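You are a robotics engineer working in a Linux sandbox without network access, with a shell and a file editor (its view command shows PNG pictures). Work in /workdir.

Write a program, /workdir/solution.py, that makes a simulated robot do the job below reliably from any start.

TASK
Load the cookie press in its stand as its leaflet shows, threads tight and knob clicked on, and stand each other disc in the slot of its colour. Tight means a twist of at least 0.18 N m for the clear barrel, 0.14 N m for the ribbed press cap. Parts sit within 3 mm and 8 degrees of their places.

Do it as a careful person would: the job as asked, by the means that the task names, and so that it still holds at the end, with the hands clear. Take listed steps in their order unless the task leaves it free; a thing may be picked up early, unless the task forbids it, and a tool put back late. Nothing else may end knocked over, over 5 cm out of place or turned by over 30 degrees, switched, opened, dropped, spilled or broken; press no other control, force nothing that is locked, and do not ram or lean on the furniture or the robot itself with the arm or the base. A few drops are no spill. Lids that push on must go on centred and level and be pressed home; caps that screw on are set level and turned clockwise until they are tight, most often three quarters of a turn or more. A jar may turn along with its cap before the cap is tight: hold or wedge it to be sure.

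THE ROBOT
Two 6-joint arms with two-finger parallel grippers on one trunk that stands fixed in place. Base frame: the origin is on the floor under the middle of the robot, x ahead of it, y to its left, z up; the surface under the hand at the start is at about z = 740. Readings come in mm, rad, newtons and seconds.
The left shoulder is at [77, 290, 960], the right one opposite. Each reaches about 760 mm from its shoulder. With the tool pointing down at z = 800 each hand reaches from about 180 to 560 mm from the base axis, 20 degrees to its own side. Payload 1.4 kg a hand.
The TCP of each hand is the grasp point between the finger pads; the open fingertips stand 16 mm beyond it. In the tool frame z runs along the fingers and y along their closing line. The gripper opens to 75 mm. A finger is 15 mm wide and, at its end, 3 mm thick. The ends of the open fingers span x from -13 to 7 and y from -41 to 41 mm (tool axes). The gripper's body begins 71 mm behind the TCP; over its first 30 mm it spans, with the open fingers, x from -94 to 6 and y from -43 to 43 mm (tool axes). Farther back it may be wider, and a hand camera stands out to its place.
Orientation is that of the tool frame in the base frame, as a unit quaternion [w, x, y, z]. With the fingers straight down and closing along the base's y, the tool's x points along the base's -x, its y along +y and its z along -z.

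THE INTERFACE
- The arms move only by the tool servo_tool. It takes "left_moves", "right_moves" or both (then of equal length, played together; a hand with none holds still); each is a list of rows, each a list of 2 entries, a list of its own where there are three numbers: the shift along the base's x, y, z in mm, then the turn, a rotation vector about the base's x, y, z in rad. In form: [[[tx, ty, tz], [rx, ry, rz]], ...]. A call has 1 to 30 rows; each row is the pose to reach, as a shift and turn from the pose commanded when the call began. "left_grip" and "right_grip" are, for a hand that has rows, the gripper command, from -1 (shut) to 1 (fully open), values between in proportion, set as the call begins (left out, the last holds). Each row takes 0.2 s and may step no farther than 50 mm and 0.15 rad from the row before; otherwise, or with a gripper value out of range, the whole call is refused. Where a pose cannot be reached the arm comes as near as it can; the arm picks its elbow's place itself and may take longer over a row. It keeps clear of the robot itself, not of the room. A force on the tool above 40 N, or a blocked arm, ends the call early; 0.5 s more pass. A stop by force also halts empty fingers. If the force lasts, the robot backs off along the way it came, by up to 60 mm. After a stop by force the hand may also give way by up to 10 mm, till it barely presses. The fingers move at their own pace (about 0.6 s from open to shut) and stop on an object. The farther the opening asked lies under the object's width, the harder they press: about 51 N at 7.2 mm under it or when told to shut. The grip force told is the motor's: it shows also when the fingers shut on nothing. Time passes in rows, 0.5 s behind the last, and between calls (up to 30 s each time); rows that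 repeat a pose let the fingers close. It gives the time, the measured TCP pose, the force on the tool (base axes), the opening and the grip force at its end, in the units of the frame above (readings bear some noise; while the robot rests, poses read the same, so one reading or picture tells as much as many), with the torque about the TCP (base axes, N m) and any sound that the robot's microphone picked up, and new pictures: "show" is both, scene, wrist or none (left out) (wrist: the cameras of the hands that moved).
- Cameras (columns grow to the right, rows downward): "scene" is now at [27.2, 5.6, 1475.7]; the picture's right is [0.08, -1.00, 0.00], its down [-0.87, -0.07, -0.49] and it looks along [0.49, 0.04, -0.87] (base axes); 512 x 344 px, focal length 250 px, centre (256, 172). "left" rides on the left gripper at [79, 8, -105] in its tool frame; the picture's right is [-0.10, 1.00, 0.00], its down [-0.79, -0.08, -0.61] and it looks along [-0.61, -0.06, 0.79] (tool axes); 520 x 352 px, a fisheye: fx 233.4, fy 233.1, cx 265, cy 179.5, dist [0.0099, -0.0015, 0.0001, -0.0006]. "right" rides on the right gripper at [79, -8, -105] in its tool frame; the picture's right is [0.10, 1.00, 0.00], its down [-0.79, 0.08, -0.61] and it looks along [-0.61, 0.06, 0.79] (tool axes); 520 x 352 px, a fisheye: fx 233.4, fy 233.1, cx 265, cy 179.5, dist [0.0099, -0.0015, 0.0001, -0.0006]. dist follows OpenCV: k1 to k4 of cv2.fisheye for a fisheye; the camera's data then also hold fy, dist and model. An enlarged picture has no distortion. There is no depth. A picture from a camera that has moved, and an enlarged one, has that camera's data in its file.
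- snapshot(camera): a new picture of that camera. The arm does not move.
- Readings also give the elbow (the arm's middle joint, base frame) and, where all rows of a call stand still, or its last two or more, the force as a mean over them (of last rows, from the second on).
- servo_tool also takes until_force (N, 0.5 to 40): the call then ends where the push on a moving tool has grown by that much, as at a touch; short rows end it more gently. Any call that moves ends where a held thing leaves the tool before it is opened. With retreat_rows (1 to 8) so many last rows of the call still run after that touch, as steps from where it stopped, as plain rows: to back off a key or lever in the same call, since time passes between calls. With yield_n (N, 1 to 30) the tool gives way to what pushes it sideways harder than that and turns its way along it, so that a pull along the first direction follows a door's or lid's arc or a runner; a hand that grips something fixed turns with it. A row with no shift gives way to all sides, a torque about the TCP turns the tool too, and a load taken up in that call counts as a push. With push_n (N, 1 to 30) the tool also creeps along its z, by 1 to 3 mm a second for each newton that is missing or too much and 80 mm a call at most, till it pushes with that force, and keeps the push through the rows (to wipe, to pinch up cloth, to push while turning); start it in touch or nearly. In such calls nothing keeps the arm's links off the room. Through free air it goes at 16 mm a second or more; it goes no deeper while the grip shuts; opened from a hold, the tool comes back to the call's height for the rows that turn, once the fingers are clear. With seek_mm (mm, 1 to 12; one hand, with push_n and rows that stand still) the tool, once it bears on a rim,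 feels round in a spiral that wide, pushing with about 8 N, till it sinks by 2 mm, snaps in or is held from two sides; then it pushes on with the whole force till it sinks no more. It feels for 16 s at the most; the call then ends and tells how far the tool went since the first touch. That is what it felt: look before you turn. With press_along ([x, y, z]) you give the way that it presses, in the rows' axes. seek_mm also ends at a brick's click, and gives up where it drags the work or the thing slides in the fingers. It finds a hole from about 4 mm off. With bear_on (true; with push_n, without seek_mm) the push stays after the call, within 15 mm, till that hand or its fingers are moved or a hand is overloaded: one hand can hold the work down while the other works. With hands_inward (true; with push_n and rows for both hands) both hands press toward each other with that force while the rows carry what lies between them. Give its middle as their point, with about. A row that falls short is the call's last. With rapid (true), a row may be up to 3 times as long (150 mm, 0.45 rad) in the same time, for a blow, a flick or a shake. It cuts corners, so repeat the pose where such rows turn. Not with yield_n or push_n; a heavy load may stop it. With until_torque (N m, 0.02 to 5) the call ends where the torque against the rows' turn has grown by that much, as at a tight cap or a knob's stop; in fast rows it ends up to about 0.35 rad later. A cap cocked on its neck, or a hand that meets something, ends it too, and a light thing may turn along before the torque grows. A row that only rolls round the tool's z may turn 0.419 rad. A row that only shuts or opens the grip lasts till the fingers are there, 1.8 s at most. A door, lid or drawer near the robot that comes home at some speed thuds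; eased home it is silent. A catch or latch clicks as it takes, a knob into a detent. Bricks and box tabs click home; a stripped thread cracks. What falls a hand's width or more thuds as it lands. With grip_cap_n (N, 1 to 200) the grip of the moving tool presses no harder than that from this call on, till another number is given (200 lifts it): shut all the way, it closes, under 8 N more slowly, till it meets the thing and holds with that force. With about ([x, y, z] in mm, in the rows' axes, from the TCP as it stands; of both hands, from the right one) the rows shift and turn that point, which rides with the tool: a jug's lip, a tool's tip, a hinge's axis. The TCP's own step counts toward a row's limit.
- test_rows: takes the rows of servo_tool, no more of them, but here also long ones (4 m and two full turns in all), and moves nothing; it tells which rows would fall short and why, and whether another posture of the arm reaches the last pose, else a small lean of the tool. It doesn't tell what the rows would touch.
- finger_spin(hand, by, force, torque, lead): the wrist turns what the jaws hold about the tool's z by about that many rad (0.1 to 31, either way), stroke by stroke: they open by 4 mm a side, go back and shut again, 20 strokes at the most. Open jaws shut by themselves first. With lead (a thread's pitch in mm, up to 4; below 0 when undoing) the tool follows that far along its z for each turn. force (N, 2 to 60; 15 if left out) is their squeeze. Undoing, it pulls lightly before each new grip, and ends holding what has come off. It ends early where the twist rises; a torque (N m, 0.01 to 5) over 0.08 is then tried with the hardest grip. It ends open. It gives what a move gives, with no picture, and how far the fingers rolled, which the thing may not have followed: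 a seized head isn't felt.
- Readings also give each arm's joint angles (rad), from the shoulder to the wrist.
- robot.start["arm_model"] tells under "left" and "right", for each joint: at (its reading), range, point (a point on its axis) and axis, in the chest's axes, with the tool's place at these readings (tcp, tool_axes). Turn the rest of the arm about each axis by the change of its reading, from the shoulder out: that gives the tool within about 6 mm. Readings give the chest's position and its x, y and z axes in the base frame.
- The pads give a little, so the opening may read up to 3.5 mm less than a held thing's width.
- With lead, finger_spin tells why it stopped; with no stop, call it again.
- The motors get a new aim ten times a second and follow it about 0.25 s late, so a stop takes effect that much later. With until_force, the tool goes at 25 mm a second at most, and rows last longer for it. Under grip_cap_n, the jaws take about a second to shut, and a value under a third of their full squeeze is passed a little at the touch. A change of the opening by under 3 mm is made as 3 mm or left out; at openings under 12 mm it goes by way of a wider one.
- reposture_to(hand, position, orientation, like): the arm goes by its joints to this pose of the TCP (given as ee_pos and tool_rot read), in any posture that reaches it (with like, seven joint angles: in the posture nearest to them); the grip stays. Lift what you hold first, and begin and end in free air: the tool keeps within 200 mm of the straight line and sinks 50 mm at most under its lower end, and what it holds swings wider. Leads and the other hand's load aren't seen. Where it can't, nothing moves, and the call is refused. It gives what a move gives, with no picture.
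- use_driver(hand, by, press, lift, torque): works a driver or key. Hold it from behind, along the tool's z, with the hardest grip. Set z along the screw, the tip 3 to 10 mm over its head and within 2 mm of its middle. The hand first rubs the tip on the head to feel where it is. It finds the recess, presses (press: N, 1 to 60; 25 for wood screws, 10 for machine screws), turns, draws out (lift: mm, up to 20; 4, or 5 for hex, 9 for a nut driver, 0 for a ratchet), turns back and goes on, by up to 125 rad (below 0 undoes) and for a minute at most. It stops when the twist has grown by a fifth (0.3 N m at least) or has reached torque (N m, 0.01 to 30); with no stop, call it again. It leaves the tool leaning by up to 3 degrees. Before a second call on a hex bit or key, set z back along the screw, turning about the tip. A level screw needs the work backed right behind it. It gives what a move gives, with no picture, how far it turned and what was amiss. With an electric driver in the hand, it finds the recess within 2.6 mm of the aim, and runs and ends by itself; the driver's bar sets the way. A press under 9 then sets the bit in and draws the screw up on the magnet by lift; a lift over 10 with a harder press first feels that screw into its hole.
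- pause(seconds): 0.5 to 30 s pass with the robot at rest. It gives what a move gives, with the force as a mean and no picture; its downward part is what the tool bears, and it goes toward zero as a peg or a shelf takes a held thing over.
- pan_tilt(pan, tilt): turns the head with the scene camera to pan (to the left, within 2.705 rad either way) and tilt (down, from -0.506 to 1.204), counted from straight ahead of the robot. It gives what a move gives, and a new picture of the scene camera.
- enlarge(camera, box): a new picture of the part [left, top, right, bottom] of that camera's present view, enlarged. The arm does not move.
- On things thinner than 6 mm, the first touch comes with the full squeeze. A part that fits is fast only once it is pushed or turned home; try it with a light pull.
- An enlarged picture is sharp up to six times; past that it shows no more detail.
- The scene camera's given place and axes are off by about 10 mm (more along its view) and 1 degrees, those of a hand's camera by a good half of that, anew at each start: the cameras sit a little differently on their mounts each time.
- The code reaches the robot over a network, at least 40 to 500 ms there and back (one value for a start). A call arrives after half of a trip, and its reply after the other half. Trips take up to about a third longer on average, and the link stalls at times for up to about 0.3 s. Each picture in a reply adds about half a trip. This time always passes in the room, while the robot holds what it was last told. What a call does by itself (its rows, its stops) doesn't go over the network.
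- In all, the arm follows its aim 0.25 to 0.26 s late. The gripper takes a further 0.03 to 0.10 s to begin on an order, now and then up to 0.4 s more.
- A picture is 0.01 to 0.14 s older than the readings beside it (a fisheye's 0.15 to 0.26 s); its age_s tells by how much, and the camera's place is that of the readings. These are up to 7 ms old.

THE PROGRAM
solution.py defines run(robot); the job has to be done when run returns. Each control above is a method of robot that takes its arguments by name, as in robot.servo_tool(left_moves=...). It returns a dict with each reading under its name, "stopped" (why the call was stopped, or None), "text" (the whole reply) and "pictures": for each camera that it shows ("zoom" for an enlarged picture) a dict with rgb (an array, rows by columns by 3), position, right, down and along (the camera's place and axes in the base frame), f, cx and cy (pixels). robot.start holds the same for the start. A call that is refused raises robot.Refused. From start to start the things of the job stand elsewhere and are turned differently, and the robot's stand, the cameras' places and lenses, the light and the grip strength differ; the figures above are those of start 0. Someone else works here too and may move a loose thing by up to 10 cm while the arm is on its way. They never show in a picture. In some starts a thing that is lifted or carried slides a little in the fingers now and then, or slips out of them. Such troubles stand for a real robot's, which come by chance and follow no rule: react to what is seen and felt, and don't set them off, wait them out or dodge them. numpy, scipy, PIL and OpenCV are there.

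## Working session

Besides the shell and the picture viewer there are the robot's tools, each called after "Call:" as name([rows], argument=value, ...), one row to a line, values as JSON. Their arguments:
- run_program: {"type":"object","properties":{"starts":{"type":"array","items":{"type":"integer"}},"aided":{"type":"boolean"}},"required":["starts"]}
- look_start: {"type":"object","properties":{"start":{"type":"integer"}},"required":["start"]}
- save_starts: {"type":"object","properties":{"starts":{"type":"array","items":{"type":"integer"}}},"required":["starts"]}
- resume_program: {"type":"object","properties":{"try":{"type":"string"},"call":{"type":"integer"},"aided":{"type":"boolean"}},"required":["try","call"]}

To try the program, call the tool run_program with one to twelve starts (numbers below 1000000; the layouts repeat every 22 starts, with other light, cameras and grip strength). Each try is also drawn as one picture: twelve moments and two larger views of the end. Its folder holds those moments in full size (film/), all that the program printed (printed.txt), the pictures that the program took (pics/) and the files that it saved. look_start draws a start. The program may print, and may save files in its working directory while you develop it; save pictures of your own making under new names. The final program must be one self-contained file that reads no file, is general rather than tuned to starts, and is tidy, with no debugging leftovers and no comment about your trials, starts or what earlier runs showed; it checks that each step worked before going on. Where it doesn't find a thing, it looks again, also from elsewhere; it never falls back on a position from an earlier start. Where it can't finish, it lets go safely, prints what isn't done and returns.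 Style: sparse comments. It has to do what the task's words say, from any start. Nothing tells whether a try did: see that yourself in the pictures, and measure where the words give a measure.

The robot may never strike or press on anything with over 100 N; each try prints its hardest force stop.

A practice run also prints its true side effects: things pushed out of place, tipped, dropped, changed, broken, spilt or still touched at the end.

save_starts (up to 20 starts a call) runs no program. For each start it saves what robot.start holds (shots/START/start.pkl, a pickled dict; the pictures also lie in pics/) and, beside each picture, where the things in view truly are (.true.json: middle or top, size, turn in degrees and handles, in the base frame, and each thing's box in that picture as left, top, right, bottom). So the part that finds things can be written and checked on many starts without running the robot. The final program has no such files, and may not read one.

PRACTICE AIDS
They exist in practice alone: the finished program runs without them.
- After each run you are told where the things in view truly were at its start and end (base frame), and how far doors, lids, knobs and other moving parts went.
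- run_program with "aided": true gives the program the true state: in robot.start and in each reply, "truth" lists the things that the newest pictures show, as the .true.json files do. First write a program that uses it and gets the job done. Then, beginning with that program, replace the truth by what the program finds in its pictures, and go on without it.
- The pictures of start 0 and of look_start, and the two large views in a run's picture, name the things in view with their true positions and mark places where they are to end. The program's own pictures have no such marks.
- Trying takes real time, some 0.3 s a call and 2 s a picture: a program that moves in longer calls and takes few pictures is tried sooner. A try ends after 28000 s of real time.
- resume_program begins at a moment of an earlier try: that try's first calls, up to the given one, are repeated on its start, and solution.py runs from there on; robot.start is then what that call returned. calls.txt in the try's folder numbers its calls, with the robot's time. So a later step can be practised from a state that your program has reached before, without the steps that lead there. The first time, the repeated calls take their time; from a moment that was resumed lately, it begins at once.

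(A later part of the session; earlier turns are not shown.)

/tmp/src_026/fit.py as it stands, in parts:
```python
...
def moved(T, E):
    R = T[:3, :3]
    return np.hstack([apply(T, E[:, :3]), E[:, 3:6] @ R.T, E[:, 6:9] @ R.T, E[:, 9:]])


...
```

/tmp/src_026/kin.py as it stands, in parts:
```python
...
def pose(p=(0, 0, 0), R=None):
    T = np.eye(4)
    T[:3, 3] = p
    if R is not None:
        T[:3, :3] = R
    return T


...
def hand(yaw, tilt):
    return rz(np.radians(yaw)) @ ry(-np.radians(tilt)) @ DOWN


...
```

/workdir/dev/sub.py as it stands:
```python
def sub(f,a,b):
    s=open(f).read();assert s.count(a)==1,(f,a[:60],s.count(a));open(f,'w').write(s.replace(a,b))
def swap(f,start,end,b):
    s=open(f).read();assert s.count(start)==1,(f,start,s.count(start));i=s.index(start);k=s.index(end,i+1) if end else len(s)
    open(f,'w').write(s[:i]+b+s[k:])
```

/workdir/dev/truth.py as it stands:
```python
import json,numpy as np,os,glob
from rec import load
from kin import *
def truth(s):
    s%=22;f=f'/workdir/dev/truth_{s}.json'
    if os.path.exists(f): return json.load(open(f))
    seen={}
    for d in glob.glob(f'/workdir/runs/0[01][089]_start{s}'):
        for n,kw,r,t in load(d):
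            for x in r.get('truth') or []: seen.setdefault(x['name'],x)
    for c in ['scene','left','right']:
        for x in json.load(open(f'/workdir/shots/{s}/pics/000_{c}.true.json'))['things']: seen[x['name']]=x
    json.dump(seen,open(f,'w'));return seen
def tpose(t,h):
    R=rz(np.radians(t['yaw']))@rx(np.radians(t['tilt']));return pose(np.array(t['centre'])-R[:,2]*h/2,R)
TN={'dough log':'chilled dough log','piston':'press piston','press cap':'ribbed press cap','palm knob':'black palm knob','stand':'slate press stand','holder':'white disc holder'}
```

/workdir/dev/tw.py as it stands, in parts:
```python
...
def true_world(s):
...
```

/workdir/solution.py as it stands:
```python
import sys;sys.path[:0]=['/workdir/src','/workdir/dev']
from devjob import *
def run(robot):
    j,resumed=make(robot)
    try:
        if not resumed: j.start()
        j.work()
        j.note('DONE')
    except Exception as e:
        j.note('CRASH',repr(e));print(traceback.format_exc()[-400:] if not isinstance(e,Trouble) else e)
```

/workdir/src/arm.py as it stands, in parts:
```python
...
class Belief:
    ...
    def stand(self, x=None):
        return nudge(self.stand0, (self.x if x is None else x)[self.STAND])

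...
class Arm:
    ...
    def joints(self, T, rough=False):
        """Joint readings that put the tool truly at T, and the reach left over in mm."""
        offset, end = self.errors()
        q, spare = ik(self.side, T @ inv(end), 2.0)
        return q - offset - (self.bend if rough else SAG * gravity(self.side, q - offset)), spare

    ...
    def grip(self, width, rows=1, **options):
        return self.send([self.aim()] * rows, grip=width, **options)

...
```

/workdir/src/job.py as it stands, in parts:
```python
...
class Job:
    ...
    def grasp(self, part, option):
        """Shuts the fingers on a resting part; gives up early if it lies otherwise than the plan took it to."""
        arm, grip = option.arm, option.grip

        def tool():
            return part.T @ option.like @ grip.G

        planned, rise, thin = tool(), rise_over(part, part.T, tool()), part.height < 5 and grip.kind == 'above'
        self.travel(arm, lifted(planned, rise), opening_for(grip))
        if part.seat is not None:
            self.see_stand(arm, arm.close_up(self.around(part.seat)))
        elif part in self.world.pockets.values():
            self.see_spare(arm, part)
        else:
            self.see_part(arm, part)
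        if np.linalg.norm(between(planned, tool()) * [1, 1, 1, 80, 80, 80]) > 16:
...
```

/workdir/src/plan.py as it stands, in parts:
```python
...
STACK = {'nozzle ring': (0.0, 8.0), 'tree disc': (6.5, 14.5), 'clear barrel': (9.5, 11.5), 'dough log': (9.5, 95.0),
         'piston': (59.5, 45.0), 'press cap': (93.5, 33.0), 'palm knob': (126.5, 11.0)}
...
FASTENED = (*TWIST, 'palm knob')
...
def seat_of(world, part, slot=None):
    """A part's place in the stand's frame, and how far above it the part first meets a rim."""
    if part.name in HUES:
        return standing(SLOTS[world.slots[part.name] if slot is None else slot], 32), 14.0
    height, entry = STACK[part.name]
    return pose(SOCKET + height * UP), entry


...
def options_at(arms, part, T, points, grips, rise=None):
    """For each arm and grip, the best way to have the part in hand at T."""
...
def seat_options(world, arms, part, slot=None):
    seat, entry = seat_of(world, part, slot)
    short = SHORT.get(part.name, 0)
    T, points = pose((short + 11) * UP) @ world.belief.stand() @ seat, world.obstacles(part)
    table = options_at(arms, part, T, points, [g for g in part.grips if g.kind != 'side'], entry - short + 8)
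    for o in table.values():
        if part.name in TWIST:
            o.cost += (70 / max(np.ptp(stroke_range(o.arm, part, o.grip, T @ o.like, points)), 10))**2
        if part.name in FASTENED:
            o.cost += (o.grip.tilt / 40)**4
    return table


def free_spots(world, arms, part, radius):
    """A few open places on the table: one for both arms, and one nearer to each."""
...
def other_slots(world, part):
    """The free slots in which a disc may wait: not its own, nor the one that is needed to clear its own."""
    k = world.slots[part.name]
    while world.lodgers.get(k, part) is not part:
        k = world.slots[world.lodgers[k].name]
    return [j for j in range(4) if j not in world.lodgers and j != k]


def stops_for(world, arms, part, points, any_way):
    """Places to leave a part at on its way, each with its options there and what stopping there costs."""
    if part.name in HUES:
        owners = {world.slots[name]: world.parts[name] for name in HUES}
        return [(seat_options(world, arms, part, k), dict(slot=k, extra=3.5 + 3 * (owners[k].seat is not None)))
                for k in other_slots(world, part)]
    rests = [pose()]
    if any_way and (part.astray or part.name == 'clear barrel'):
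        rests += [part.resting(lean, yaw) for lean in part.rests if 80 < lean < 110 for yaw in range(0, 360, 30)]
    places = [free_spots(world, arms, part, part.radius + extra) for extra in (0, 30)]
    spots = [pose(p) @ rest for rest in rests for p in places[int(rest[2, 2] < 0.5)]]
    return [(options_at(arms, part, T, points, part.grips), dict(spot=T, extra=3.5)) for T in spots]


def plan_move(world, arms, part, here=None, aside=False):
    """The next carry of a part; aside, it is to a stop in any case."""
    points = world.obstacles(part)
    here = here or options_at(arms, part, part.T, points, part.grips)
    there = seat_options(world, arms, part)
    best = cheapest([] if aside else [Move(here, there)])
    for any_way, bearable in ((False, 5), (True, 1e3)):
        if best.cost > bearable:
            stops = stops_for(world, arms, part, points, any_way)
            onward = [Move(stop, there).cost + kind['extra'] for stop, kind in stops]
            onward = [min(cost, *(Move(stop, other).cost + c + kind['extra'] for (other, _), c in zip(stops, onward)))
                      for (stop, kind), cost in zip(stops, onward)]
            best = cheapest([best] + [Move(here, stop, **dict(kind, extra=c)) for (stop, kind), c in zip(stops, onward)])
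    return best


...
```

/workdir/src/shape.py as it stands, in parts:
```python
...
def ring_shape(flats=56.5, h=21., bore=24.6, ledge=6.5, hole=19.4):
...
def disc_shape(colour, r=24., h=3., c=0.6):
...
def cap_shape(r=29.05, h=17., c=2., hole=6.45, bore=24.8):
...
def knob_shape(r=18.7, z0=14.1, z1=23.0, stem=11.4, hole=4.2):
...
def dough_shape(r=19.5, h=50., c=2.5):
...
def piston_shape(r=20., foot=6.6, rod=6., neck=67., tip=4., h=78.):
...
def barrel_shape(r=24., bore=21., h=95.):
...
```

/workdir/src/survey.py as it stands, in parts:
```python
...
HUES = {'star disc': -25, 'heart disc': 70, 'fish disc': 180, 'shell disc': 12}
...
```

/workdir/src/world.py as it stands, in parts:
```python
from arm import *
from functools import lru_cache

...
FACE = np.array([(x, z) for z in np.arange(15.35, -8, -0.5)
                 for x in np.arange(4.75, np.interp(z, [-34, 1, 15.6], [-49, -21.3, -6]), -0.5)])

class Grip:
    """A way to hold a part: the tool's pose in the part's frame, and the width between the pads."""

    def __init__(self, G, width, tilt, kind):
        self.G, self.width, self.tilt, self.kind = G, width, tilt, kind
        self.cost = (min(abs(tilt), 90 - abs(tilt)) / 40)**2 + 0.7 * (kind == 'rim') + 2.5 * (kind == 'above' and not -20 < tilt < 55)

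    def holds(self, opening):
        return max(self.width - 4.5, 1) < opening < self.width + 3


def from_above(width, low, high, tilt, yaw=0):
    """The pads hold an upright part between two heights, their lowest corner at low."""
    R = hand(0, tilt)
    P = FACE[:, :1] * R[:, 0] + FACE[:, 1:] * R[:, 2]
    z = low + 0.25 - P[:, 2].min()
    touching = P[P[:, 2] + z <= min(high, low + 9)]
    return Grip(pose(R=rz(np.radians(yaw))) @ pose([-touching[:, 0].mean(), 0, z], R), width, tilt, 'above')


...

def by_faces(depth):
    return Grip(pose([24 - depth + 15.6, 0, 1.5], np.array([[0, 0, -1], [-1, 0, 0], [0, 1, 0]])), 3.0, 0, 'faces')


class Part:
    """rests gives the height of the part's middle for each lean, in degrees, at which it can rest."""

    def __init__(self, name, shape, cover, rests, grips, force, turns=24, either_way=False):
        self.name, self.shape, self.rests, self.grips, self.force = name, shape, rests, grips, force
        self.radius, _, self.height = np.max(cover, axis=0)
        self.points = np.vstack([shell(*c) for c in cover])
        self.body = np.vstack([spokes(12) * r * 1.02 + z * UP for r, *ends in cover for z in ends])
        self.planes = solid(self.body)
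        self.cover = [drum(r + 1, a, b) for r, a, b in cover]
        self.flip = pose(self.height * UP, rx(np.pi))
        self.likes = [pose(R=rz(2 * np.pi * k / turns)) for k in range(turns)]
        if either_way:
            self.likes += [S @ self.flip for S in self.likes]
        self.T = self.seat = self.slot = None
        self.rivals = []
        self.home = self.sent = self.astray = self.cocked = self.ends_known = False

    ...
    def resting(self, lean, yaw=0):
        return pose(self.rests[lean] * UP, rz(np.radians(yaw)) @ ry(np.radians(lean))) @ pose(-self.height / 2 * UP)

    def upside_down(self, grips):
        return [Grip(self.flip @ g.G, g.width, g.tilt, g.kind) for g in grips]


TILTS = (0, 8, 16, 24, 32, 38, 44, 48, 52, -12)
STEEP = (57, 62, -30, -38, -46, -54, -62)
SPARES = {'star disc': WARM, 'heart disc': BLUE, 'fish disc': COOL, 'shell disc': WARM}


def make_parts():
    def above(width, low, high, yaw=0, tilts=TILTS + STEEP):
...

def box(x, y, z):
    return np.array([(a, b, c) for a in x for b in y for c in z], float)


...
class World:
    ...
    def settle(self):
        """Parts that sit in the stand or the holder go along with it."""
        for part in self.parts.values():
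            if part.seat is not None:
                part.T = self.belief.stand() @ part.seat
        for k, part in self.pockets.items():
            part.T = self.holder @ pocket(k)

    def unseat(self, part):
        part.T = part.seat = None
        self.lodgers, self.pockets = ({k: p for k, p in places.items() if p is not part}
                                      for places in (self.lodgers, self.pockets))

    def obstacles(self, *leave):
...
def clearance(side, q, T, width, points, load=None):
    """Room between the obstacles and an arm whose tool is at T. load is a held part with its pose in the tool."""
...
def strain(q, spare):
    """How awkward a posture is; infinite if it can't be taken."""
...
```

```bash
cd /workdir && . dev/env && python3 - <<'EOF'
from sub import *
W='src/world.py'
swap(W,"class Grip:","    def holds(",'''class Grip:
    """A way to hold a part: the tool's pose in the part's frame, and the width between the pads."""

    def __init__(self, G, width, tilt, kind, risk=0.0):
        self.G, self.width, self.tilt, self.kind = G, width, tilt, kind
        self.cost = (min(abs(tilt), 90 - abs(tilt)) / 40)**2 + risk

''')
swap(W,"def from_above(","def by_faces(",'''def from_above(width, low, high, tilts=TILTS, yaw=0, risk=0.0):
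    """The pads hold an upright part between two heights, their lowest corner at low."""
    grips = []
    for tilt in tilts:
        R = hand(0, tilt)
        P = FACE[:, :1] * R[:, 0] + FACE[:, 1:] * R[:, 2]
        z = low + 0.25 - P[:, 2].min()
        touching = P[P[:, 2] + z <= min(high, low + 9)]
        grips.append(Grip(pose(R=rz(np.radians(yaw))) @ pose([-touching[:, 0].mean(), 0, z], R), width, tilt, 'above', risk))
    return grips


def from_side(width, z, tilts, pad=(-0.5, 0, 11), risk=2.5):
    """A point of the pads lies on the part's axis at height z."""
    return [Grip(pose(z * UP - hand(0, tilt) @ pad, hand(0, tilt)), width, tilt, 'side', risk) for tilt in tilts]


''')
sub(W,"class Grip:","TILTS = (0, 8, 16, 24, 32, 38, 44, 48, 52, -12)\nSTEEP = (57, 62, -30, -38, -46, -54, -62)\nACROSS = (-90, -75, 75, 90)\n\n\nclass Grip:")
swap(W,"    def upside_down(self","def box(x, y, z):",'''    def either_end(self, grips, others=None):
        """Adds grips for the part's other end, with which it can be turned over."""
        self.grips = self.grips + grips
        self.grips += [Grip(self.flip @ g.G, g.width, g.tilt, g.kind) for g in others or self.grips]


SPARES = {'star disc': WARM, 'heart disc': BLUE, 'fish disc': COOL, 'shell disc': WARM}


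def make_parts():
    def any_side(width, low, high, middle):
        return from_above(width, low, high) + from_above(width, low, high, STEEP, risk=2.5) + from_side(width, middle, ACROSS)

    ring = Part('nozzle ring', ring_shape(), [(32, 0, 21)], {0: 10.5, 90: 28.3, 180: 10.5}, 25, 6)
    ring.grips = from_above(56.5, 10.5, 21, yaw=30) + from_above(65, 10.5, 21, (44, 48, 52, -38, -46), risk=4) + from_side(65, 10.5, ACROSS)
    tree = Part('tree disc', disc_shape(GREEN), [(24, 0, 3)], {0: 1.5}, 12)
    tree.grips = from_above(48, 0.3, 3)
    barrel = Part('clear barrel', barrel_shape(), [(24, 0, 95)], {0: 47.5, 90: 24}, 40)
    barrel.grips = from_above(48, 74, 95) + from_side(48, 66, (-62, -54, -46, 46, 54, 62), (-1, 0, 8), 0) + from_side(48, 50, ACROSS)
    dough = Part('dough log', dough_shape(), [(19.5, 0, 50)], {0: 25, 90: 19.5}, 4, either_way=True)
    dough.grips = any_side(39, 38, 47, 25)
    piston = Part('piston', piston_shape(), [(20, 0, 7), (6, 7, 67), (4, 67, 78)], {0: 39, 103: 12.7}, 25)
    piston.grips = from_above(12, 53, 67) + from_side(12, 55, (-62, -54, 54, 60, 66)) + from_side(12, 40, ACROSS)
    cap = Part('press cap', cap_shape(), [(29, 0, 17)], {0: 8.5, 90: 29, 180: 8.5}, 40)
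    cap.grips = any_side(58, 3, 15, 8)
    knob = Part('palm knob', knob_shape(), [(11.6, 0, 14), (19, 14, 24), (9, 24, 28)], {0: 14, 63: 16.8, 90: 19, 180: 14}, 40)
    knob.grips = any_side(38, 12.5, 23.4, 18.5)
    for part, grips in ((ring, ring.grips), (barrel, barrel.grips), (cap, cap.grips), (knob, any_side(38, 3.5, 14, 9.5))):
        part.grips = part.grips + [g.moved(part.flip) for g in grips if abs(g.tilt) < 70]
    spares = [Part(name, disc_shape(colour), [(24, 0, 3)], {0: 1.5, 90: 24}, 15, 48, True) for name, colour in SPARES.items()]
    for spare in spares:
        spare.grips = [by_faces(13)] + from_side(48, 1.5, (-90, -75, -60, -45, 45, 60, 75), risk=0.7)
        spare.grips += from_above(48, 0.3, 3, (0, 16, 32, 38, 44, 50, -30, -38), risk=2.5)
    return {p.name: p for p in (ring, tree, barrel, dough, piston, cap, knob, *spares)}


''')
swap(W,"    def either_end(","\n\nSPARES","")
sub(W,"""    def holds(self, opening):""","""    def moved(self, T):
        other = copy(self)
        other.G = T @ self.G
        return other

    def holds(self, opening):""")
sub(W,"from functools import lru_cache","from copy import copy\nfrom functools import lru_cache")
sub(W,"""    def __init__(self, name, shape, cover, rests, grips, force, turns=24, either_way=False):
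        self.name, self.shape, self.rests, self.grips, self.force = name, shape, rests, grips, force""","""    def __init__(self, name, shape, cover, rests, force, turns=24, either_way=False):
        self.name, self.shape, self.rests, self.force = name, shape, rests, force""")
sub(W,"        self.rivals = []\n","        self.grips, self.rivals = [], []\n")
P='src/plan.py'
sub(P,"[g for g in part.grips if g.kind != 'side']","[g for g in part.grips if g.kind == 'above' or part.name not in FASTENED]")
swap(P,"def stops_for(","def plan_move(",'''def stops_for(world, arms, part, points, any_way):
    """Places to leave a part at on its way, each with its options there and what stopping there costs."""
    stops, rests = [], [pose()]
    if part.name in HUES:
        owners = {world.slots[name]: world.parts[name] for name in HUES}
        stops = [(seat_options(world, arms, part, k), dict(slot=k, extra=3.5 + 3 * (owners[k].seat is not None)))
                 for k in other_slots(world, part)]
        rests *= any_way and part.astray
    elif any_way and (part.astray or part.name == 'clear barrel'):
        rests += [part.resting(lean, yaw) for lean in part.rests if 80 < lean < 110 for yaw in range(0, 360, 30)]
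    places = [free_spots(world, arms, part, part.radius + extra) for extra in (0, 30)]
    spots = [pose(p) @ rest for rest in rests for p in places[int(rest[2, 2] < 0.5)]]
    return stops + [(options_at(arms, part, T, points, part.grips), dict(spot=T, extra=3.5)) for T in spots]


''')
sub('src/job.py',"part.height < 5 and grip.kind == 'above'","part.height < 5 and abs(part.T[2, 2]) > 0.8")
EOF
sed -n '/^class Part/,/^def make_parts/p' src/world.py | tail -12; (timeout 560 python3 dev/t_fallplan.py 1 0,2,4,6,8 > /tmp/l1.txt 2>&1 &  timeout 560 python3 dev/t_fallplan.py 2 11,13,15,17,19 > /tmp/l2.txt 2>&1; wait); cat /tmp/l1.txt /tmp/l2.txt
```

```text
        self.ends_known &= same and abs(T[:3, 2] @ self.T[:3, 2]) > 0.9
        self.T = T @ self.flip if self.ends_known and T[:3, 2] @ self.T[:3, 2] < 0 else T

    def resting(self, lean, yaw=0):
        return pose(self.rests[lean] * UP, rz(np.radians(yaw)) @ ry(np.radians(lean))) @ pose(-self.height / 2 * UP)



SPARES = {'star disc': WARM, 'heart disc': BLUE, 'fish disc': COOL, 'shell disc': WARM}


def make_parts():
0 piston103: r-90c17>103 l66 (7s) | log90: r-90c14>90 l52 (12s) | knob180: X (12s) | knob63: r-30c7 (2s) | cap180: l48c12>90 l48 (14s) | ring180: l52c25>90 l52 (3s) | heart0: r44c11 (3s) | tree0: r16c1 (1s)
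2 piston103: r-62c14 (1s) | log90: r52c3 (0s) | knob180: r48c13>90 r52 (14s) | knob63: r57c11 (2s) | cap180: r48c12>90 r52 (14s) | ring180: r44c30>90 l-46 (3s) | heart0: r38c14 (2s) | tree0: l16c1 (1s)
4 piston103: r90c17>103 r66 (7s) | log90: l-75c15>90 l52 (13s) | knob180: r48c13>90 r52 (13s) | knob63: l-12c2 (0s) | cap180: r48c13>90 r48>0 l0 (15s) | ring180: l48c37>90 l-90>90 l-46 (6s) | heart0: X (7s) | tree0: l0c0 (0s)
6 piston103: r-54c9 (1s) | log90: r-90c11>90 l52 (11s) | knob180: r48c21>90 r62 (11s) | knob63: r52c6 (1s) | cap180: r48c16>90 r52 (11s) | ring180: l52c26>90 l52 (3s) | heart0: X (5s) | tree0: l24c1 (0s)
8 piston103: l-90c20>103 l66 (6s) | log90: r-75c11>90 l52 (10s) | knob180: r48c17>90 r48 (13s) | knob63: r-12c1 (0s) | cap180: l48c15>90 l48 (16s) | ring180: l48c25>90 l52 (3s) | heart0: l-30c9 (3s) | tree0: r0c1 (1s)
11 piston103: l-90c18>103 l66 (7s) | log90: r52c8 (2s) | knob180: r48c13>90 r52 (14s) | knob63: r-12c5>0 l16 (2s) | cap180: r48c13>90 r52 (14s) | ring180: l44c36>90 r-90>90 r52 (6s) | heart0: l44c11 (3s) | tree0: l16c1 (1s)
13 piston103: X (6s) | log90: r52c3 (0s) | knob180: r48c14>90 r52 (16s) | knob63: r38c4 (0s) | cap180: l48c12>90 l52 (17s) | ring180: r52c26>90 r52 (3s) | heart0: r38c12 (2s) | tree0: l0c0 (0s)
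15 piston103: l-62c12 (1s) | log90: r-90c11>90 r52 (15s) | knob180: r48c13>90 r52 (16s) | knob63: r-12c5>0 l8 (3s) | cap180: r48c12>90 r48 (16s) | ring180: l44c30>90 l52 (4s) | heart0: X (7s) | tree0: l0c0 (0s)
17 piston103: r90c16>103 r66 (6s) | log90: r62c9 (2s) | knob180: l48c13>90 l52 (13s) | knob63: r52c7 (2s) | cap180: r48c16>90 r52 (13s) | ring180: r44c32>90 r52 (3s) | heart0: r44c10 (2s) | tree0: l0c0 (0s)
19 piston103: X (5s) | log90: r-90c11>90 l52 (10s) | knob180: l48c13>90 l52 (10s) | knob63: r38c3 (0s) | cap180: r48c15>90 r52 (12s) | ring180: l48c25>90 l52 (3s) | heart0: r44c13 (2s) | tree0: r8c1 (0s)
```

```bash
cd /workdir && . dev/env && cat > dev/t_x.py <<'EOF'
from tw import *
for s in (4,6,15,0,13):
    W,arms=true_world(s);p=W.parts['heart disc']
    for q in STACK: W.parts[q].seat=seat_of(W,W.parts[q])[0]
    W.unseat(p);W.settle();S=W.belief.stand();print(s,S[:3,3].round(),np.degrees(np.arctan2(S[1,0],S[0,0])).round(),W.holder[:3,3].round())
    for k in range(4):
        print('  ',k,[(o.arm.side[0],o.grip.tilt,round(o.cost,1)) for o in seat_options(W,arms,p,k).values() if o.grip.kind=='above'])
    if s==4:
      seat=seat_of(W,p,3)[0];T=pose(11*UP)@S@seat;pts=W.obstacles(p)
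      for a in arms:
        for g in p.grips[-4:]:
          r=[]
          for like in p.likes:
            t=T@like@g.G
            if t[2,2]<-.35 and abs(t[2,1])<.05:
                q,sp=a.joints(t,True);r.append((np.degrees(q[3:]).round().tolist(),round(sp),round(strain(q,sp),1),round(clearance(a.side,q,t,67,pts),1)))
          print(a.side,g.tilt,r)
for s in (13,19):
    W,arms=true_world(s);p=W.parts['piston']
    for q in list(STACK)[:4]: W.parts[q].seat=seat_of(W,W.parts[q])[0]
    W.unseat(p);W.settle();print(s,W.belief.stand()[:3,3].round(),[(o.arm.side[0],o.grip.tilt,round(o.cost,1)) for o in seat_options(W,arms,p).values() if o.grip.kind=='side'])
EOF
python3 dev/t_x.py | sed 's/np.float64//g'
```

```text
4 [428. 141. 740.] -96.0 [562. 142. 740.]
   0 [('l', 50, (5.0)), ('r', -30, (4.5)), ('r', -38, (6.4))]
   1 [('l', 50, (7.3)), ('r', -30, (4.6)), ('r', -38, (6.5))]
   2 [('r', -30, (4.6)), ('r', -38, (5.8))]
   3 [('r', -30, (4.7)), ('r', -38, (7.0))]
left 44 [([15.0, 30.0, -34.0], -57, inf, (12.1)), ([-74.0, -45.0, 104.0], 161, (1.3), (-42.1))]
left 50 [([11.0, 27.0, -37.0], -43, inf, (13.5)), ([-70.0, -39.0, 105.0], 158, (1.2), (-23.2))]
left -30 [([30.0, 39.0, 152.0], -51, inf, (7.9)), ([-83.0, -57.0, -64.0], 170, (1.1), (-12.1))]
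left -38 [([23.0, 36.0, 146.0], -30, inf, (4.1)), ([-77.0, -49.0, -65.0], 162, (0.9), (-11.4))]
right 44 [([-99.0, 37.0, -132.0], 192, inf, (12.1)), ([20.0, -22.0, 23.0], -133, inf, (-32.5))]
right 50 [([-91.0, 32.0, -131.0], 183, inf, (13.5)), ([16.0, -20.0, 25.0], -117, inf, (-19.4))]
right -30 [([-113.0, 45.0, 35.0], 195, (0.6), (7.9)), ([36.0, -28.0, -162.0], -122, inf, (-12.1))]
right -38 [([-100.0, 39.0, 38.0], 177, (0.5), (4.1)), ([29.0, -26.0, -158.0], -100, inf, (-11.4))]
6 [ 448. -150.  740.] -93.0 [ 579. -160.  740.]
   0 [('r', 44, (8.8)), ('r', 50, (4.5)), ('r', -30, (5.5)), ('r', -38, (7.2))]
   1 [('r', 38, (7.6)), ('r', 44, (4.9)), ('r', 50, (4.4)), ('r', -30, (5.6)), ('r', -38, (7.4))]
   2 [('r', 38, (5.7)), ('r', 44, (4.8)), ('r', 50, (4.4)), ('r', -30, (5.8)), ('r', -38, (6.7))]
   3 [('r', 38, (5.0)), ('r', 44, (4.6)), ('r', 50, (4.3)), ('r', -30, (7.0)), ('r', -38, (8.0))]
15 [405.  15. 740.] -90.0 [506.  23. 740.]
   0 [('r', -30, (4.9)), ('r', -38, (6.7))]
   1 [('r', 50, (9.5)), ('r', -30, (5.0)), ('r', -38, (6.9))]
   2 [('r', 38, (6.4)), ('r', 44, (5.4)), ('r', 50, (5.0)), ('r', -30, (5.2)), ('r', -38, (6.2))]
   3 [('r', 38, (5.5)), ('r', 44, (5.0)), ('r', 50, (4.7)), ('r', -30, (5.3)), ('r', -38, (7.5))]
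0 [ 440. -141.  740.] -94.0 [564.  -3. 740.]
   0 [('r', 44, (8.9)), ('r', 50, (4.6)), ('r', -30, (5.4)), ('r', -38, (7.1))]
   1 [('r', 38, (7.6)), ('r', 44, (4.9)), ('r', 50, (4.5)), ('r', -30, (5.6)), ('r', -38, (7.4))]
   2 [('r', 38, (5.8)), ('r', 44, (4.8)), ('r', 50, (4.4)), ('r', -30, (5.7)), ('r', -38, (6.7))]
   3 [('r', 38, (5.0)), ('r', 44, (4.6)), ('r', 50, (4.3)), ('r', -30, (6.2)), ('r', -38, (8.0))]
13 [421.  -9. 740.] -83.0 [548. -97. 740.]
   0 [('r', 44, (9.0)), ('r', 50, (4.8)), ('r', -30, (5.2)), ('r', -38, (7.0))]
   1 [('r', 38, (7.8)), ('r', 44, (5.1)), ('r', 50, (4.6)), ('r', -30, (5.3)), ('r', -38, (7.2))]
   2 [('r', 38, (6.0)), ('r', 44, (5.0)), ('r', 50, (4.5)), ('r', -30, (5.5)), ('r', -38, (6.5))]
   3 [('r', 38, (5.2)), ('r', 44, (4.8)), ('r', 50, (4.5)), ('r', -30, (5.6)), ('r', -38, (7.8))]
13 [421.  -9. 740.] [('l', -62, (6.4)), ('l', -54, (5.0)), ('l', 54, (3.6)), ('l', 60, (3.3)), ('l', 66, (3.0)), ('r', -62, (6.5)), ('r', -54, (5.3)), ('r', 54, (3.7)), ('r', 60, (3.3)), ('r', 66, (3.0))]
19 [ 453. -152.  740.] [('l', -62, (7.2)), ('l', -54, (5.6)), ('l', 54, (3.6)), ('l', 60, (3.3)), ('l', 66, (3.0)), ('r', -62, (6.5)), ('r', -54, (5.1)), ('r', 54, (3.7)), ('r', 60, (3.3)), ('r', 66, (3.0))]
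```

```bash
cd /workdir && cp dev/sol_slip.py solution.py
```

```text
(no output)
```

Call:
run_program(starts=[66,67,68,69,70,71,72,73,74,75], aided=true)

```text
start 66: the program ran to its end; ended at 909 s after 510 calls; force stops 0; side effects: none; picture: runs/027_start66/film.png
truly, at the start (base frame, mm): slate press stand middle [440.0, -141.0, 755.0], turned -94.0 degrees; nozzle ring middle [344.0, 68.0, 750.0], turned 84.0 degrees; tree disc middle [421.0, 259.0, 759.0], turned -122.0 degrees; chilled dough log middle [583.0, -228.0, 765.0], turned 139.0 degrees; press piston middle [328.0, -226.0, 779.0], turned -128.0 degrees; star disc middle [569.0, -21.0, 769.0], turned 16.0 degrees; heart disc middle [549.0, 49.0, 769.0], turned 16.0 degrees; fish disc middle [578.0, -55.0, 769.0], turned 16.0 degrees; shell disc middle [559.0, 14.0, 769.0], turned 16.0 degrees; clear barrel middle [548.0, 232.0, 764.0], turned 40.0 degrees; ribbed press cap middle [307.0, -130.0, 748.0], turned 177.0 degrees; black palm knob middle [541.0, -138.0, 754.0], turned 88.0 degrees; dough coaster middle [375.0, -335.0, 742.0], turned 90.0 degrees; disc rest middle [421.0, 259.0, 749.0], turned 58.0 degrees; white disc holder middle [564.0, -3.0, 749.0], turned -74.0 degrees; purple lead middle [365.0, 420.0, 742.0]
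truly, at the end (base frame, mm): slate press stand middle [440.0, -141.0, 755.0], turned -94.0 degrees; nozzle ring middle [445.0, -56.0, 772.0], turned 84.0 degrees; chilled dough log middle [446.0, -56.0, 797.0], turned 69.0 degrees; press piston middle [446.0, -56.0, 861.0], turned -117.0 degrees; star disc middle [438.0, -145.0, 772.0], turned -3.0 degrees; heart disc middle [436.0, -181.0, 772.0], turned -5.0 degrees; fish disc middle [434.0, -215.0, 772.0], turned 176.0 degrees; shell disc middle [432.0, -250.0, 772.0], turned 176.0 degrees; clear barrel middle [445.0, -56.0, 819.0], turned 101.0 degrees; ribbed press cap middle [445.0, -56.0, 864.0], turned 97.0 degrees; black palm knob middle [446.0, -56.0, 902.0], turned 77.0 degrees; purple lead middle [365.0, 420.0, 742.0]; blue lead middle [365.0, 536.0, 742.0]; dough coaster middle [375.0, -335.0, 742.0], turned 90.0 degrees; purple flat plug middle [462.0, 446.0, 745.0], turned -90.0 degrees; blue round plug middle [463.0, 510.0, 746.0], turned -90.0 degrees

start 67: the program ran to its end; ended at 1229 s after 720 calls; force stops 0; side effects: none; picture: runs/027_start67/film.png
truly, at the start (base frame, mm): slate press stand middle [618.0, 102.0, 755.0], turned -101.0 degrees; nozzle ring middle [450.0, -41.0, 750.0], turned -143.0 degrees; tree disc middle [493.0, 98.0, 759.0], turned -77.0 degrees; chilled dough log middle [440.0, -289.0, 765.0], turned -23.0 degrees; press piston middle [525.0, -321.0, 779.0], turned -174.0 degrees; star disc middle [561.0, -223.0, 769.0], turned -3.0 degrees; fish disc middle [559.0, -259.0, 769.0], turned -3.0 degrees; shell disc middle [563.0, -187.0, 769.0], turned -3.0 degrees; clear barrel middle [392.0, 191.0, 764.0], turned -120.0 degrees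; ribbed press cap middle [708.0, -199.0, 748.0], turned 1.0 degrees; black palm knob middle [567.0, -389.0, 754.0], turned -61.0 degrees; disc rest middle [493.0, 98.0, 749.0], turned 103.0 degrees; dough coaster middle [475.0, -435.0, 742.0], turned 90.0 degrees; purple lead middle [465.0, 320.0, 742.0]; purple round plug middle [563.0, 294.0, 746.0], turned -90.0 degrees; purple flat plug middle [562.0, 346.0, 745.0], turned -90.0 degrees
truly, at the end (base frame, mm): slate press stand middle [618.0, 102.0, 755.0], turned -101.0 degrees; nozzle ring middle [634.0, 186.0, 772.0], turned -102.0 degrees; tree disc middle [635.0, 185.0, 770.0], turned -90.0 degrees; chilled dough log middle [634.0, 187.0, 797.0], turned 40.0 degrees; press piston middle [635.0, 186.0, 861.0], turned -114.0 degrees; star disc middle [616.0, 98.0, 772.0], turned -11.0 degrees; heart disc middle [610.0, 63.0, 772.0], turned -11.0 degrees; fish disc middle [605.0, 30.0, 772.0], turned -16.0 degrees; shell disc middle [606.0, 10.0, 775.0], turned 178.0 degrees; clear barrel middle [634.0, 186.0, 819.0], turned 97.0 degrees; ribbed press cap middle [634.0, 186.0, 864.0], turned 22.0 degrees; black palm knob middle [635.0, 186.0, 902.0], turned 20.0 degrees; blue lead middle [465.0, 436.0, 742.0]
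/workdir/src/job.py:56: RuntimeWarning: invalid value encountered in arccos
  self.note('survey', {p.name: p.T is not None and np.r_[p.centre(), np.degrees(np.arccos(p.T[2, 2]))].round().astype(int).tolist() for p in self.world.parts.values() if not p.home and p not in self.world.pockets.values()})
/workdir/src/job.py:56: RuntimeWarning: invalid value encountered in cast
  self.note('survey', {p.name: p.T is not None and np.r_[p.centre(), np.degrees(np.arccos(p.T[2, 2]))].round().astype(int).tolist() for p in self.world.parts.values() if not p.home and p not in self.world.pockets.values()})
stopped in row 3 (right hand): the held thing left the tool; the commanded pose is now the measured one

start 68: the program ran to its end; ended at 916 s after 475 calls; force stops 0; side effects: none; picture: runs/027_start68/film.png
truly, at the start (base frame, mm): slate press stand middle [457.0, -82.0, 755.0], turned -92.0 degrees; nozzle ring middle [632.0, -14.0, 750.0], turned 91.0 degrees; tree disc middle [419.0, 124.0, 759.0], turned -82.0 degrees; chilled dough log middle [478.0, -300.0, 765.0], turned 39.0 degrees; press piston middle [324.0, -203.0, 779.0], turned 142.0 degrees; star disc middle [573.0, -166.0, 769.0], turned -1.0 degrees; heart disc middle [574.0, -94.0, 769.0], turned -1.0 degrees; fish disc middle [573.0, -202.0, 769.0], turned -1.0 degrees; shell disc middle [574.0, -130.0, 769.0], turned -1.0 degrees; clear barrel middle [507.0, 128.0, 764.0], turned 61.0 degrees; ribbed press cap middle [559.0, -388.0, 748.0], turned -123.0 degrees; black palm knob middle [382.0, -283.0, 754.0], turned 31.0 degrees; disc rest middle [419.0, 124.0, 749.0], turned 98.0 degrees; dough coaster middle [425.0, -385.0, 742.0], turned 90.0 degrees; white disc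 holder middle [574.0, -148.0, 749.0], turned -91.0 degrees; purple lead middle [415.0, 370.0, 742.0]
truly, at the end (base frame, mm): slate press stand middle [457.0, -82.0, 755.0], turned -92.0 degrees; nozzle ring middle [461.0, 3.0, 772.0], turned 86.0 degrees; tree disc middle [461.0, 2.0, 770.0], turned -103.0 degrees; chilled dough log middle [461.0, 3.0, 797.0], turned 63.0 degrees; press piston middle [461.0, 2.0, 861.0], turned -58.0 degrees; star disc middle [458.0, -87.0, 772.0], turned -3.0 degrees; heart disc middle [457.0, -122.0, 772.0], turned 178.0 degrees; fish disc middle [453.0, -157.0, 772.0], turned 177.0 degrees; shell disc middle [454.0, -192.0, 772.0], turned 177.0 degrees; clear barrel middle [461.0, 3.0, 819.0], turned 136.0 degrees; ribbed press cap middle [461.0, 3.0, 864.0], turned -66.0 degrees; black palm knob middle [461.0, 2.0, 902.0], turned 25.0 degrees; blue lead middle [415.0, 486.0, 742.0]; dough coaster middle [425.0, -385.0, 742.0], turned 90.0 degrees; purple lead middle [415.0, 370.0, 742.0]

start 69: the program ran to its end; ended at 264 s after 150 calls; force stops 0; side effects: none; picture: runs/027_start69/film.png
truly, at the start (base frame, mm): slate press stand middle [459.0, 58.0, 755.0], turned -100.0 degrees; nozzle ring middle [291.0, 251.0, 750.0], turned -148.0 degrees; tree disc middle [394.0, 386.0, 759.0], turned -117.0 degrees; chilled dough log middle [488.0, -206.0, 765.0], turned -76.0 degrees; press piston middle [335.0, 103.0, 779.0], turned 54.0 degrees; star disc middle [591.0, 43.0, 769.0], turned 0.0 degrees; heart disc middle [591.0, 115.0, 769.0], turned 0.0 degrees; fish disc middle [590.0, 7.0, 769.0], turned 0.0 degrees; shell disc middle [591.0, 79.0, 769.0], turned 0.0 degrees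; clear barrel middle [518.0, 286.0, 764.0], turned 176.0 degrees; ribbed press cap middle [312.0, -11.0, 748.0], turned 163.0 degrees; black palm knob middle [380.0, -157.0, 754.0], turned 125.0 degrees; dough coaster middle [375.0, -235.0, 742.0], turned 90.0 degrees; disc rest middle [394.0, 386.0, 749.0], turned 63.0 degrees; white disc holder middle [591.0, 61.0, 749.0], turned -90.0 degrees
truly, at the end (base frame, mm): slate press stand middle [459.0, 58.0, 755.0], turned -100.0 degrees; nozzle ring middle [475.0, 141.0, 772.0], turned 139.0 degrees; tree disc middle [475.0, 140.0, 770.0], turned -99.0 degrees; chilled dough log middle [488.0, -206.0, 765.0], turned -76.0 degrees; press piston middle [335.0, 103.0, 779.0], turned 54.0 degrees; star disc middle [592.0, 43.0, 769.0], turned -180.0 degrees; heart disc middle [459.0, 53.0, 772.0], turned 170.0 degrees; fish disc middle [592.0, 7.0, 769.0], turned 180.0 degrees; shell disc middle [533.0, 55.0, 741.0], turned -101.0 degrees; clear barrel middle [518.0, 286.0, 764.0], turned 176.0 degrees; ribbed press cap middle [312.0, -11.0, 748.0], turned 163.0 degrees; black palm knob middle [380.0, -157.0, 754.0], turned 125.0 degrees; purple lead middle [365.0, 520.0, 742.0]; disc rest middle [394.0, 386.0, 749.0], turned 63.0 degrees; blue lead middle [365.0, 636.0, 742.0]; dough coaster middle [375.0, -235.0, 742.0], turned 90.0 degrees
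the shell disc is not where it was

start 70: the program ran to its end; ended at 338 s after 176 calls; force stops 0; side effects: none; picture: runs/027_start70/film.png
truly, at the start (base frame, mm): slate press stand middle [428.0, 141.0, 755.0], turned -96.0 degrees; nozzle ring middle [547.0, 339.0, 750.0], turned -162.0 degrees; tree disc middle [298.0, 457.0, 759.0], turned -105.0 degrees; chilled dough log middle [591.0, -206.0, 765.0], turned 87.0 degrees; press piston middle [492.0, -167.0, 779.0], turned -165.0 degrees; star disc middle [560.0, 125.0, 769.0], turned -6.0 degrees; fish disc middle [557.0, 89.0, 769.0], turned -6.0 degrees; shell disc middle [564.0, 160.0, 769.0], turned -6.0 degrees; clear barrel middle [423.0, 359.0, 764.0], turned -77.0 degrees; ribbed press cap middle [297.0, 101.0, 748.0], turned 68.0 degrees; black palm knob middle [407.0, -55.0, 754.0], turned -91.0 degrees; dough coaster middle [325.0, -185.0, 742.0], turned 90.0 degrees; disc rest middle [298.0, 457.0, 749.0], turned 75.0 degrees; white disc holder middle [562.0, 143.0, 749.0], turned -96.0 degrees; purple round plug middle [412.0, 544.0, 746.0], turned -90.0 degrees; purple lead middle [315.0, 570.0, 742.0]
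truly, at the end (base frame, mm): slate press stand middle [428.0, 141.0, 755.0], turned -96.0 degrees; nozzle ring middle [507.0, 282.0, 762.0], turned -142.0 degrees; tree disc middle [298.0, 457.0, 759.0], turned -105.0 degrees; chilled dough log middle [591.0, -206.0, 765.0], turned 87.0 degrees; press piston middle [492.0, -167.0, 779.0], turned -165.0 degrees; star disc middle [560.0, 125.0, 769.0], turned -6.0 degrees; heart disc middle [568.0, 196.0, 769.0], turned -6.0 degrees; shell disc middle [564.0, 160.0, 769.0], turned -6.0 degrees; clear barrel middle [423.0, 359.0, 764.0], turned -77.0 degrees; ribbed press cap middle [297.0, 101.0, 748.0], turned 68.0 degrees; black palm knob middle [407.0, -55.0, 754.0], turned -91.0 degrees; disc rest middle [298.0, 457.0, 749.0], turned 75.0 degrees; purple lead middle [315.0, 570.0, 742.0]; blue lead middle [314.0, 686.0, 742.0]; purple round plug middle [412.0, 544.0, 746.0], turned -90.0 degrees; purple flat plug middle [412.0, 596.0, 745.0], turned -90.0 degrees
the nozzle ring is not in sight

start 71: the program ran to its end; ended at 840 s after 441 calls; force stops 0; side effects: none; picture: runs/027_start71/film.png
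truly, at the start (base frame, mm): slate press stand middle [381.0, -48.0, 755.0], turned -91.0 degrees; nozzle ring middle [280.0, 126.0, 750.0], turned -89.0 degrees; tree disc middle [270.0, 215.0, 759.0], turned -114.0 degrees; chilled dough log middle [432.0, -299.0, 765.0], turned 83.0 degrees; press piston middle [253.0, -225.0, 779.0], turned -10.0 degrees; star disc middle [528.0, -96.0, 769.0], turned 12.0 degrees; heart disc middle [514.0, -26.0, 769.0], turned 12.0 degrees; fish disc middle [536.0, -132.0, 769.0], turned 12.0 degrees; shell disc middle [521.0, -61.0, 769.0], turned 12.0 degrees; clear barrel middle [553.0, 131.0, 764.0], turned -106.0 degrees; ribbed press cap middle [235.0, -43.0, 748.0], turned 53.0 degrees; black palm knob middle [252.0, -412.0, 754.0], turned 73.0 degrees; dough coaster middle [325.0, -385.0, 742.0], turned 90.0 degrees; disc rest middle [270.0, 215.0, 749.0], turned 66.0 degrees; white disc holder middle [525.0, -79.0, 749.0], turned -78.0 degrees; purple lead middle [315.0, 370.0, 742.0]
truly, at the end (base frame, mm): slate press stand middle [381.0, -47.0, 755.0], turned -91.0 degrees; nozzle ring middle [382.0, 38.0, 772.0], turned -93.0 degrees; tree disc middle [382.0, 37.0, 770.0], turned -132.0 degrees; chilled dough log middle [383.0, 38.0, 797.0], turned 141.0 degrees; press piston middle [383.0, 38.0, 861.0], turned -40.0 degrees; star disc middle [382.0, -53.0, 772.0], turned -1.0 degrees; heart disc middle [379.0, -88.0, 772.0], turned 179.0 degrees; fish disc middle [378.0, -123.0, 772.0], turned 179.0 degrees; shell disc middle [378.0, -158.0, 772.0], turned 179.0 degrees; clear barrel middle [382.0, 38.0, 819.0], turned 90.0 degrees; ribbed press cap middle [382.0, 38.0, 864.0], turned -9.0 degrees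; black palm knob middle [383.0, 38.0, 902.0], turned -138.0 degrees; blue lead middle [315.0, 486.0, 742.0]; purple lead middle [315.0, 370.0, 742.0]; dough coaster middle [325.0, -385.0, 742.0], turned 90.0 degrees; disc rest middle [270.0, 215.0, 749.0], turned 66.0 degrees
/workdir/src/job.py:56: RuntimeWarning: invalid value encountered in arccos
  self.note('survey', {p.name: p.T is not None and np.r_[p.centre(), np.degrees(np.arccos(p.T[2, 2]))].round().astype(int).tolist() for p in self.world.parts.values() if not p.home and p not in self.world.pockets.values()})
/workdir/src/job.py:56: RuntimeWarning: invalid value encountered in cast
  self.note('survey', {p.name: p.T is not None and np.r_[p.centre(), np.degrees(np.arccos(p.T[2, 2]))].round().astype(int).tolist() for p in self.world.parts.values() if not p.home and p not in self.world.pockets.values()})

start 72: the program ran to its end; ended at 728 s after 427 calls; force stops 0; side effects: none; picture: runs/027_start72/film.png
truly, at the start (base frame, mm): slate press stand middle [448.0, -150.0, 755.0], turned -93.0 degrees; nozzle ring middle [324.0, -14.0, 750.0], turned 34.0 degrees; tree disc middle [350.0, 206.0, 759.0], turned -116.0 degrees; chilled dough log middle [320.0, -195.0, 765.0], turned -165.0 degrees; press piston middle [341.0, -303.0, 779.0], turned -100.0 degrees; star disc middle [581.0, -178.0, 769.0], turned 7.0 degrees; heart disc middle [572.0, -106.0, 769.0], turned 7.0 degrees; fish disc middle [586.0, -214.0, 769.0], turned 7.0 degrees; shell disc middle [577.0, -142.0, 769.0], turned 7.0 degrees; clear barrel middle [472.0, 122.0, 764.0], turned 169.0 degrees; ribbed press cap middle [477.0, -403.0, 748.0], turned -170.0 degrees; black palm knob middle [616.0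, -412.0, 754.0], turned 51.0 degrees; disc rest middle [350.0, 206.0, 749.0], turned 64.0 degrees; white disc holder middle [579.0, -160.0, 749.0], turned -83.0 degrees; dough coaster middle [375.0, -435.0, 742.0], turned 90.0 degrees; purple lead middle [365.0, 320.0, 742.0]
truly, at the end (base frame, mm): slate press stand middle [448.0, -150.0, 755.0], turned -93.0 degrees; nozzle ring middle [453.0, -65.0, 772.0], turned 26.0 degrees; chilled dough log middle [452.0, -65.0, 797.0], turned -168.0 degrees; press piston middle [453.0, -65.0, 861.0], turned -74.0 degrees; star disc middle [447.0, -155.0, 772.0], turned -2.0 degrees; heart disc middle [447.0, -190.0, 772.0], turned 177.0 degrees; fish disc middle [445.0, -225.0, 772.0], turned 177.0 degrees; shell disc middle [522.0, -211.0, 741.0], turned 79.0 degrees; clear barrel middle [453.0, -65.0, 819.0], turned 178.0 degrees; ribbed press cap middle [453.0, -65.0, 864.0], turned -131.0 degrees; black palm knob middle [453.0, -65.0, 902.0], turned 92.0 degrees; dough coaster middle [375.0, -435.0, 742.0], turned 90.0 degrees; blue lead middle [365.0, 436.0, 742.0]; purple lead middle [365.0, 320.0, 742.0]; blue flat plug middle [462.0, 462.0, 745.0], turned -90.0 degrees
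/workdir/src/job.py:56: RuntimeWarning: invalid value encountered in arccos
  self.note('survey', {p.name: p.T is not None and np.r_[p.centre(), np.degrees(np.arccos(p.T[2, 2]))].round().astype(int).tolist() for p in self.world.parts.values() if not p.home and p not in self.world.pockets.values()})
/workdir/src/job.py:56: RuntimeWarning: invalid value encountered in cast
  self.note('survey', {p.name: p.T is not None and np.r_[p.centre(), np.degrees(np.arccos(p.T[2, 2]))].round().astype(int).tolist() for p in self.world.parts.values() if not p.home and p not in self.world.pockets.values()})
the shell disc is not where it was

start 73: the program ran to its end; ended at 985 s after 521 calls; force stops 0; side effects: none; picture: runs/027_start73/film.png
truly, at the start (base frame, mm): slate press stand middle [399.0, 39.0, 755.0], turned -87.0 degrees; nozzle ring middle [273.0, 59.0, 750.0], turned -146.0 degrees; tree disc middle [369.0, 247.0, 759.0], turned -127.0 degrees; chilled dough log middle [396.0, -309.0, 765.0], turned 180.0 degrees; press piston middle [238.0, -211.0, 779.0], turned 96.0 degrees; heart disc middle [525.0, 42.0, 769.0], turned -7.0 degrees; fish disc middle [512.0, -66.0, 769.0], turned -7.0 degrees; clear barrel middle [572.0, 159.0, 764.0], turned 86.0 degrees; ribbed press cap middle [432.0, -159.0, 748.0], turned -163.0 degrees; black palm knob middle [350.0, -186.0, 754.0], turned 140.0 degrees; disc rest middle [369.0, 247.0, 749.0], turned 53.0 degrees; dough coaster middle [325.0, -285.0, 742.0], turned 90.0 degrees; white disc holder middle [519.0, -12.0, 749.0], turned -97.0 degrees; purple round plug middle [413.0, 444.0, 746.0], turned -90.0 degrees; purple lead middle [315.0, 470.0, 742.0]; purple work lamp middle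 [520.0, 445.0, 784.0], turned -90.0 degrees
truly, at the end (base frame, mm): slate press stand middle [400.0, 39.0, 755.0], turned -87.0 degrees; nozzle ring middle [395.0, 124.0, 772.0], turned -148.0 degrees; chilled dough log middle [395.0, 123.0, 797.0], turned -121.0 degrees; press piston middle [395.0, 124.0, 861.0], turned 146.0 degrees; star disc middle [401.0, 34.0, 772.0], turned -176.0 degrees; heart disc middle [474.0, 28.0, 752.0], turned 120.0 degrees; fish disc middle [510.0, -65.0, 769.0], turned -7.0 degrees; shell disc middle [522.0, 3.0, 769.0], turned 108.0 degrees; clear barrel middle [395.0, 124.0, 819.0], turned -106.0 degrees; ribbed press cap middle [395.0, 124.0, 864.0], turned -135.0 degrees; black palm knob middle [395.0, 124.0, 902.0], turned 168.0 degrees; purple lead middle [315.0, 470.0, 742.0]; blue lead middle [314.0, 586.0, 742.0]; dough coaster middle [325.0, -285.0, 742.0], turned 90.0 degrees; purple round plug middle [413.0, 444.0, 746.0], turned -90.0 degrees; purple flat plug middle [412.0, 496.0, 745.0], turned -90.0 degrees
the heart disc is not in sight

start 74: the program ran to its end; ended at 1006 s after 490 calls; force stops 0; side effects: none; picture: runs/027_start74/film.png
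truly, at the start (base frame, mm): slate press stand middle [402.0, -28.0, 755.0], turned 92.0 degrees; nozzle ring middle [505.0, 122.0, 750.0], turned -96.0 degrees; tree disc middle [288.0, 109.0, 759.0], turned -83.0 degrees; chilled dough log middle [416.0, -438.0, 765.0], turned -139.0 degrees; press piston middle [331.0, -212.0, 779.0], turned -116.0 degrees; star disc middle [523.0, -51.0, 769.0], turned 0.0 degrees; heart disc middle [523.0, 21.0, 769.0], turned 0.0 degrees; shell disc middle [523.0, -15.0, 769.0], turned 0.0 degrees; clear barrel middle [467.0, 206.0, 764.0], turned -156.0 degrees; ribbed press cap middle [288.0, -82.0, 748.0], turned -96.0 degrees; black palm knob middle [497.0, -326.0, 754.0], turned 33.0 degrees; disc rest middle [288.0, 109.0, 749.0], turned 97.0 degrees; dough coaster middle [325.0, -385.0, 742.0], turned 90.0 degrees; white disc holder middle [523.0, -33.0, 749.0], turned -90.0 degrees; purple lead middle [315.0, 370.0, 742.0]; purple round plug middle [413.0, 344.0, 746.0], turned -90.0 degrees
truly, at the end (base frame, mm): slate press stand middle [402.0, -28.0, 755.0], turned 92.0 degrees; nozzle ring middle [405.0, -113.0, 772.0], turned -150.0 degrees; tree disc middle [404.0, -113.0, 770.0], turned -102.0 degrees; chilled dough log middle [405.0, -113.0, 797.0], turned -119.0 degrees; press piston middle [405.0, -113.0, 861.0], turned -101.0 degrees; star disc middle [402.0, -23.0, 772.0], turned 2.0 degrees; heart disc middle [402.0, 12.0, 772.0], turned -178.0 degrees; fish disc middle [400.0, 47.0, 772.0], turned -178.0 degrees; shell disc middle [400.0, 82.0, 772.0], turned -179.0 degrees; clear barrel middle [405.0, -113.0, 819.0], turned -72.0 degrees; ribbed press cap middle [405.0, -113.0, 864.0], turned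 -142.0 degrees; black palm knob middle [405.0, -113.0, 902.0], turned 50.0 degrees; blue lead middle [315.0, 486.0, 742.0]; purple lead middle [315.0, 370.0, 742.0]; dough coaster middle [325.0, -385.0, 742.0], turned 90.0 degrees; blue round plug middle [413.0, 460.0, 746.0], turned -90.0 degrees

start 75: the program ran to its end; ended at 771 s after 386 calls; force stops 0; side effects: none; picture: runs/027_start75/film.png
truly, at the start (base frame, mm): slate press stand middle [457.0, 56.0, 755.0], turned 53.0 degrees; nozzle ring middle [515.0, 260.0, 750.0], turned -94.0 degrees; tree disc middle [425.0, 320.0, 759.0], turned -90.0 degrees; chilled dough log middle [355.0, -310.0, 765.0], turned 148.0 degrees; press piston middle [467.0, -130.0, 779.0], turned -165.0 degrees; star disc middle [632.0, 40.0, 769.0], turned 3.0 degrees; heart disc middle [628.0, 112.0, 769.0], turned 3.0 degrees; fish disc middle [634.0, 4.0, 769.0], turned 3.0 degrees; shell disc middle [630.0, 76.0, 769.0], turned 3.0 degrees; clear barrel middle [338.0, 333.0, 764.0], turned 54.0 degrees; ribbed press cap middle [588.0, -275.0, 748.0], turned 38.0 degrees; black palm knob middle [634.0, -126.0, 754.0], turned -167.0 degrees; disc rest middle [425.0, 320.0, 749.0], turned 90.0 degrees; dough coaster middle [425.0, -285.0, 742.0], turned 90.0 degrees; white disc holder middle [631.0, 58.0, 749.0], turned -87.0 degrees; purple lead middle [415.0, 470.0, 742.0]
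truly, at the end (base frame, mm): slate press stand middle [457.0, 56.0, 755.0], turned 53.0 degrees; nozzle ring middle [406.0, -12.0, 772.0], turned 171.0 degrees; chilled dough log middle [406.0, -12.0, 797.0], turned -161.0 degrees; press piston middle [407.0, -12.0, 861.0], turned -63.0 degrees; star disc middle [667.0, -88.0, 741.0], turned -12.0 degrees; heart disc middle [626.0, 112.0, 769.0], turned 3.0 degrees; fish disc middle [632.0, 6.0, 769.0], turned -41.0 degrees; shell disc middle [628.0, 76.0, 769.0], turned 3.0 degrees; clear barrel middle [406.0, -12.0, 819.0], turned 108.0 degrees; ribbed press cap middle [406.0, -12.0, 864.0], turned 64.0 degrees; black palm knob middle [407.0, -12.0, 902.0], turned -145.0 degrees; purple lead middle [415.0, 470.0, 742.0]; blue lead middle [415.0, 586.0, 742.0]; disc rest middle [425.0, 320.0, 749.0], turned 90.0 degrees; dough coaster middle [425.0, -285.0, 742.0], turned 90.0 degrees
the star disc is not where it was
```

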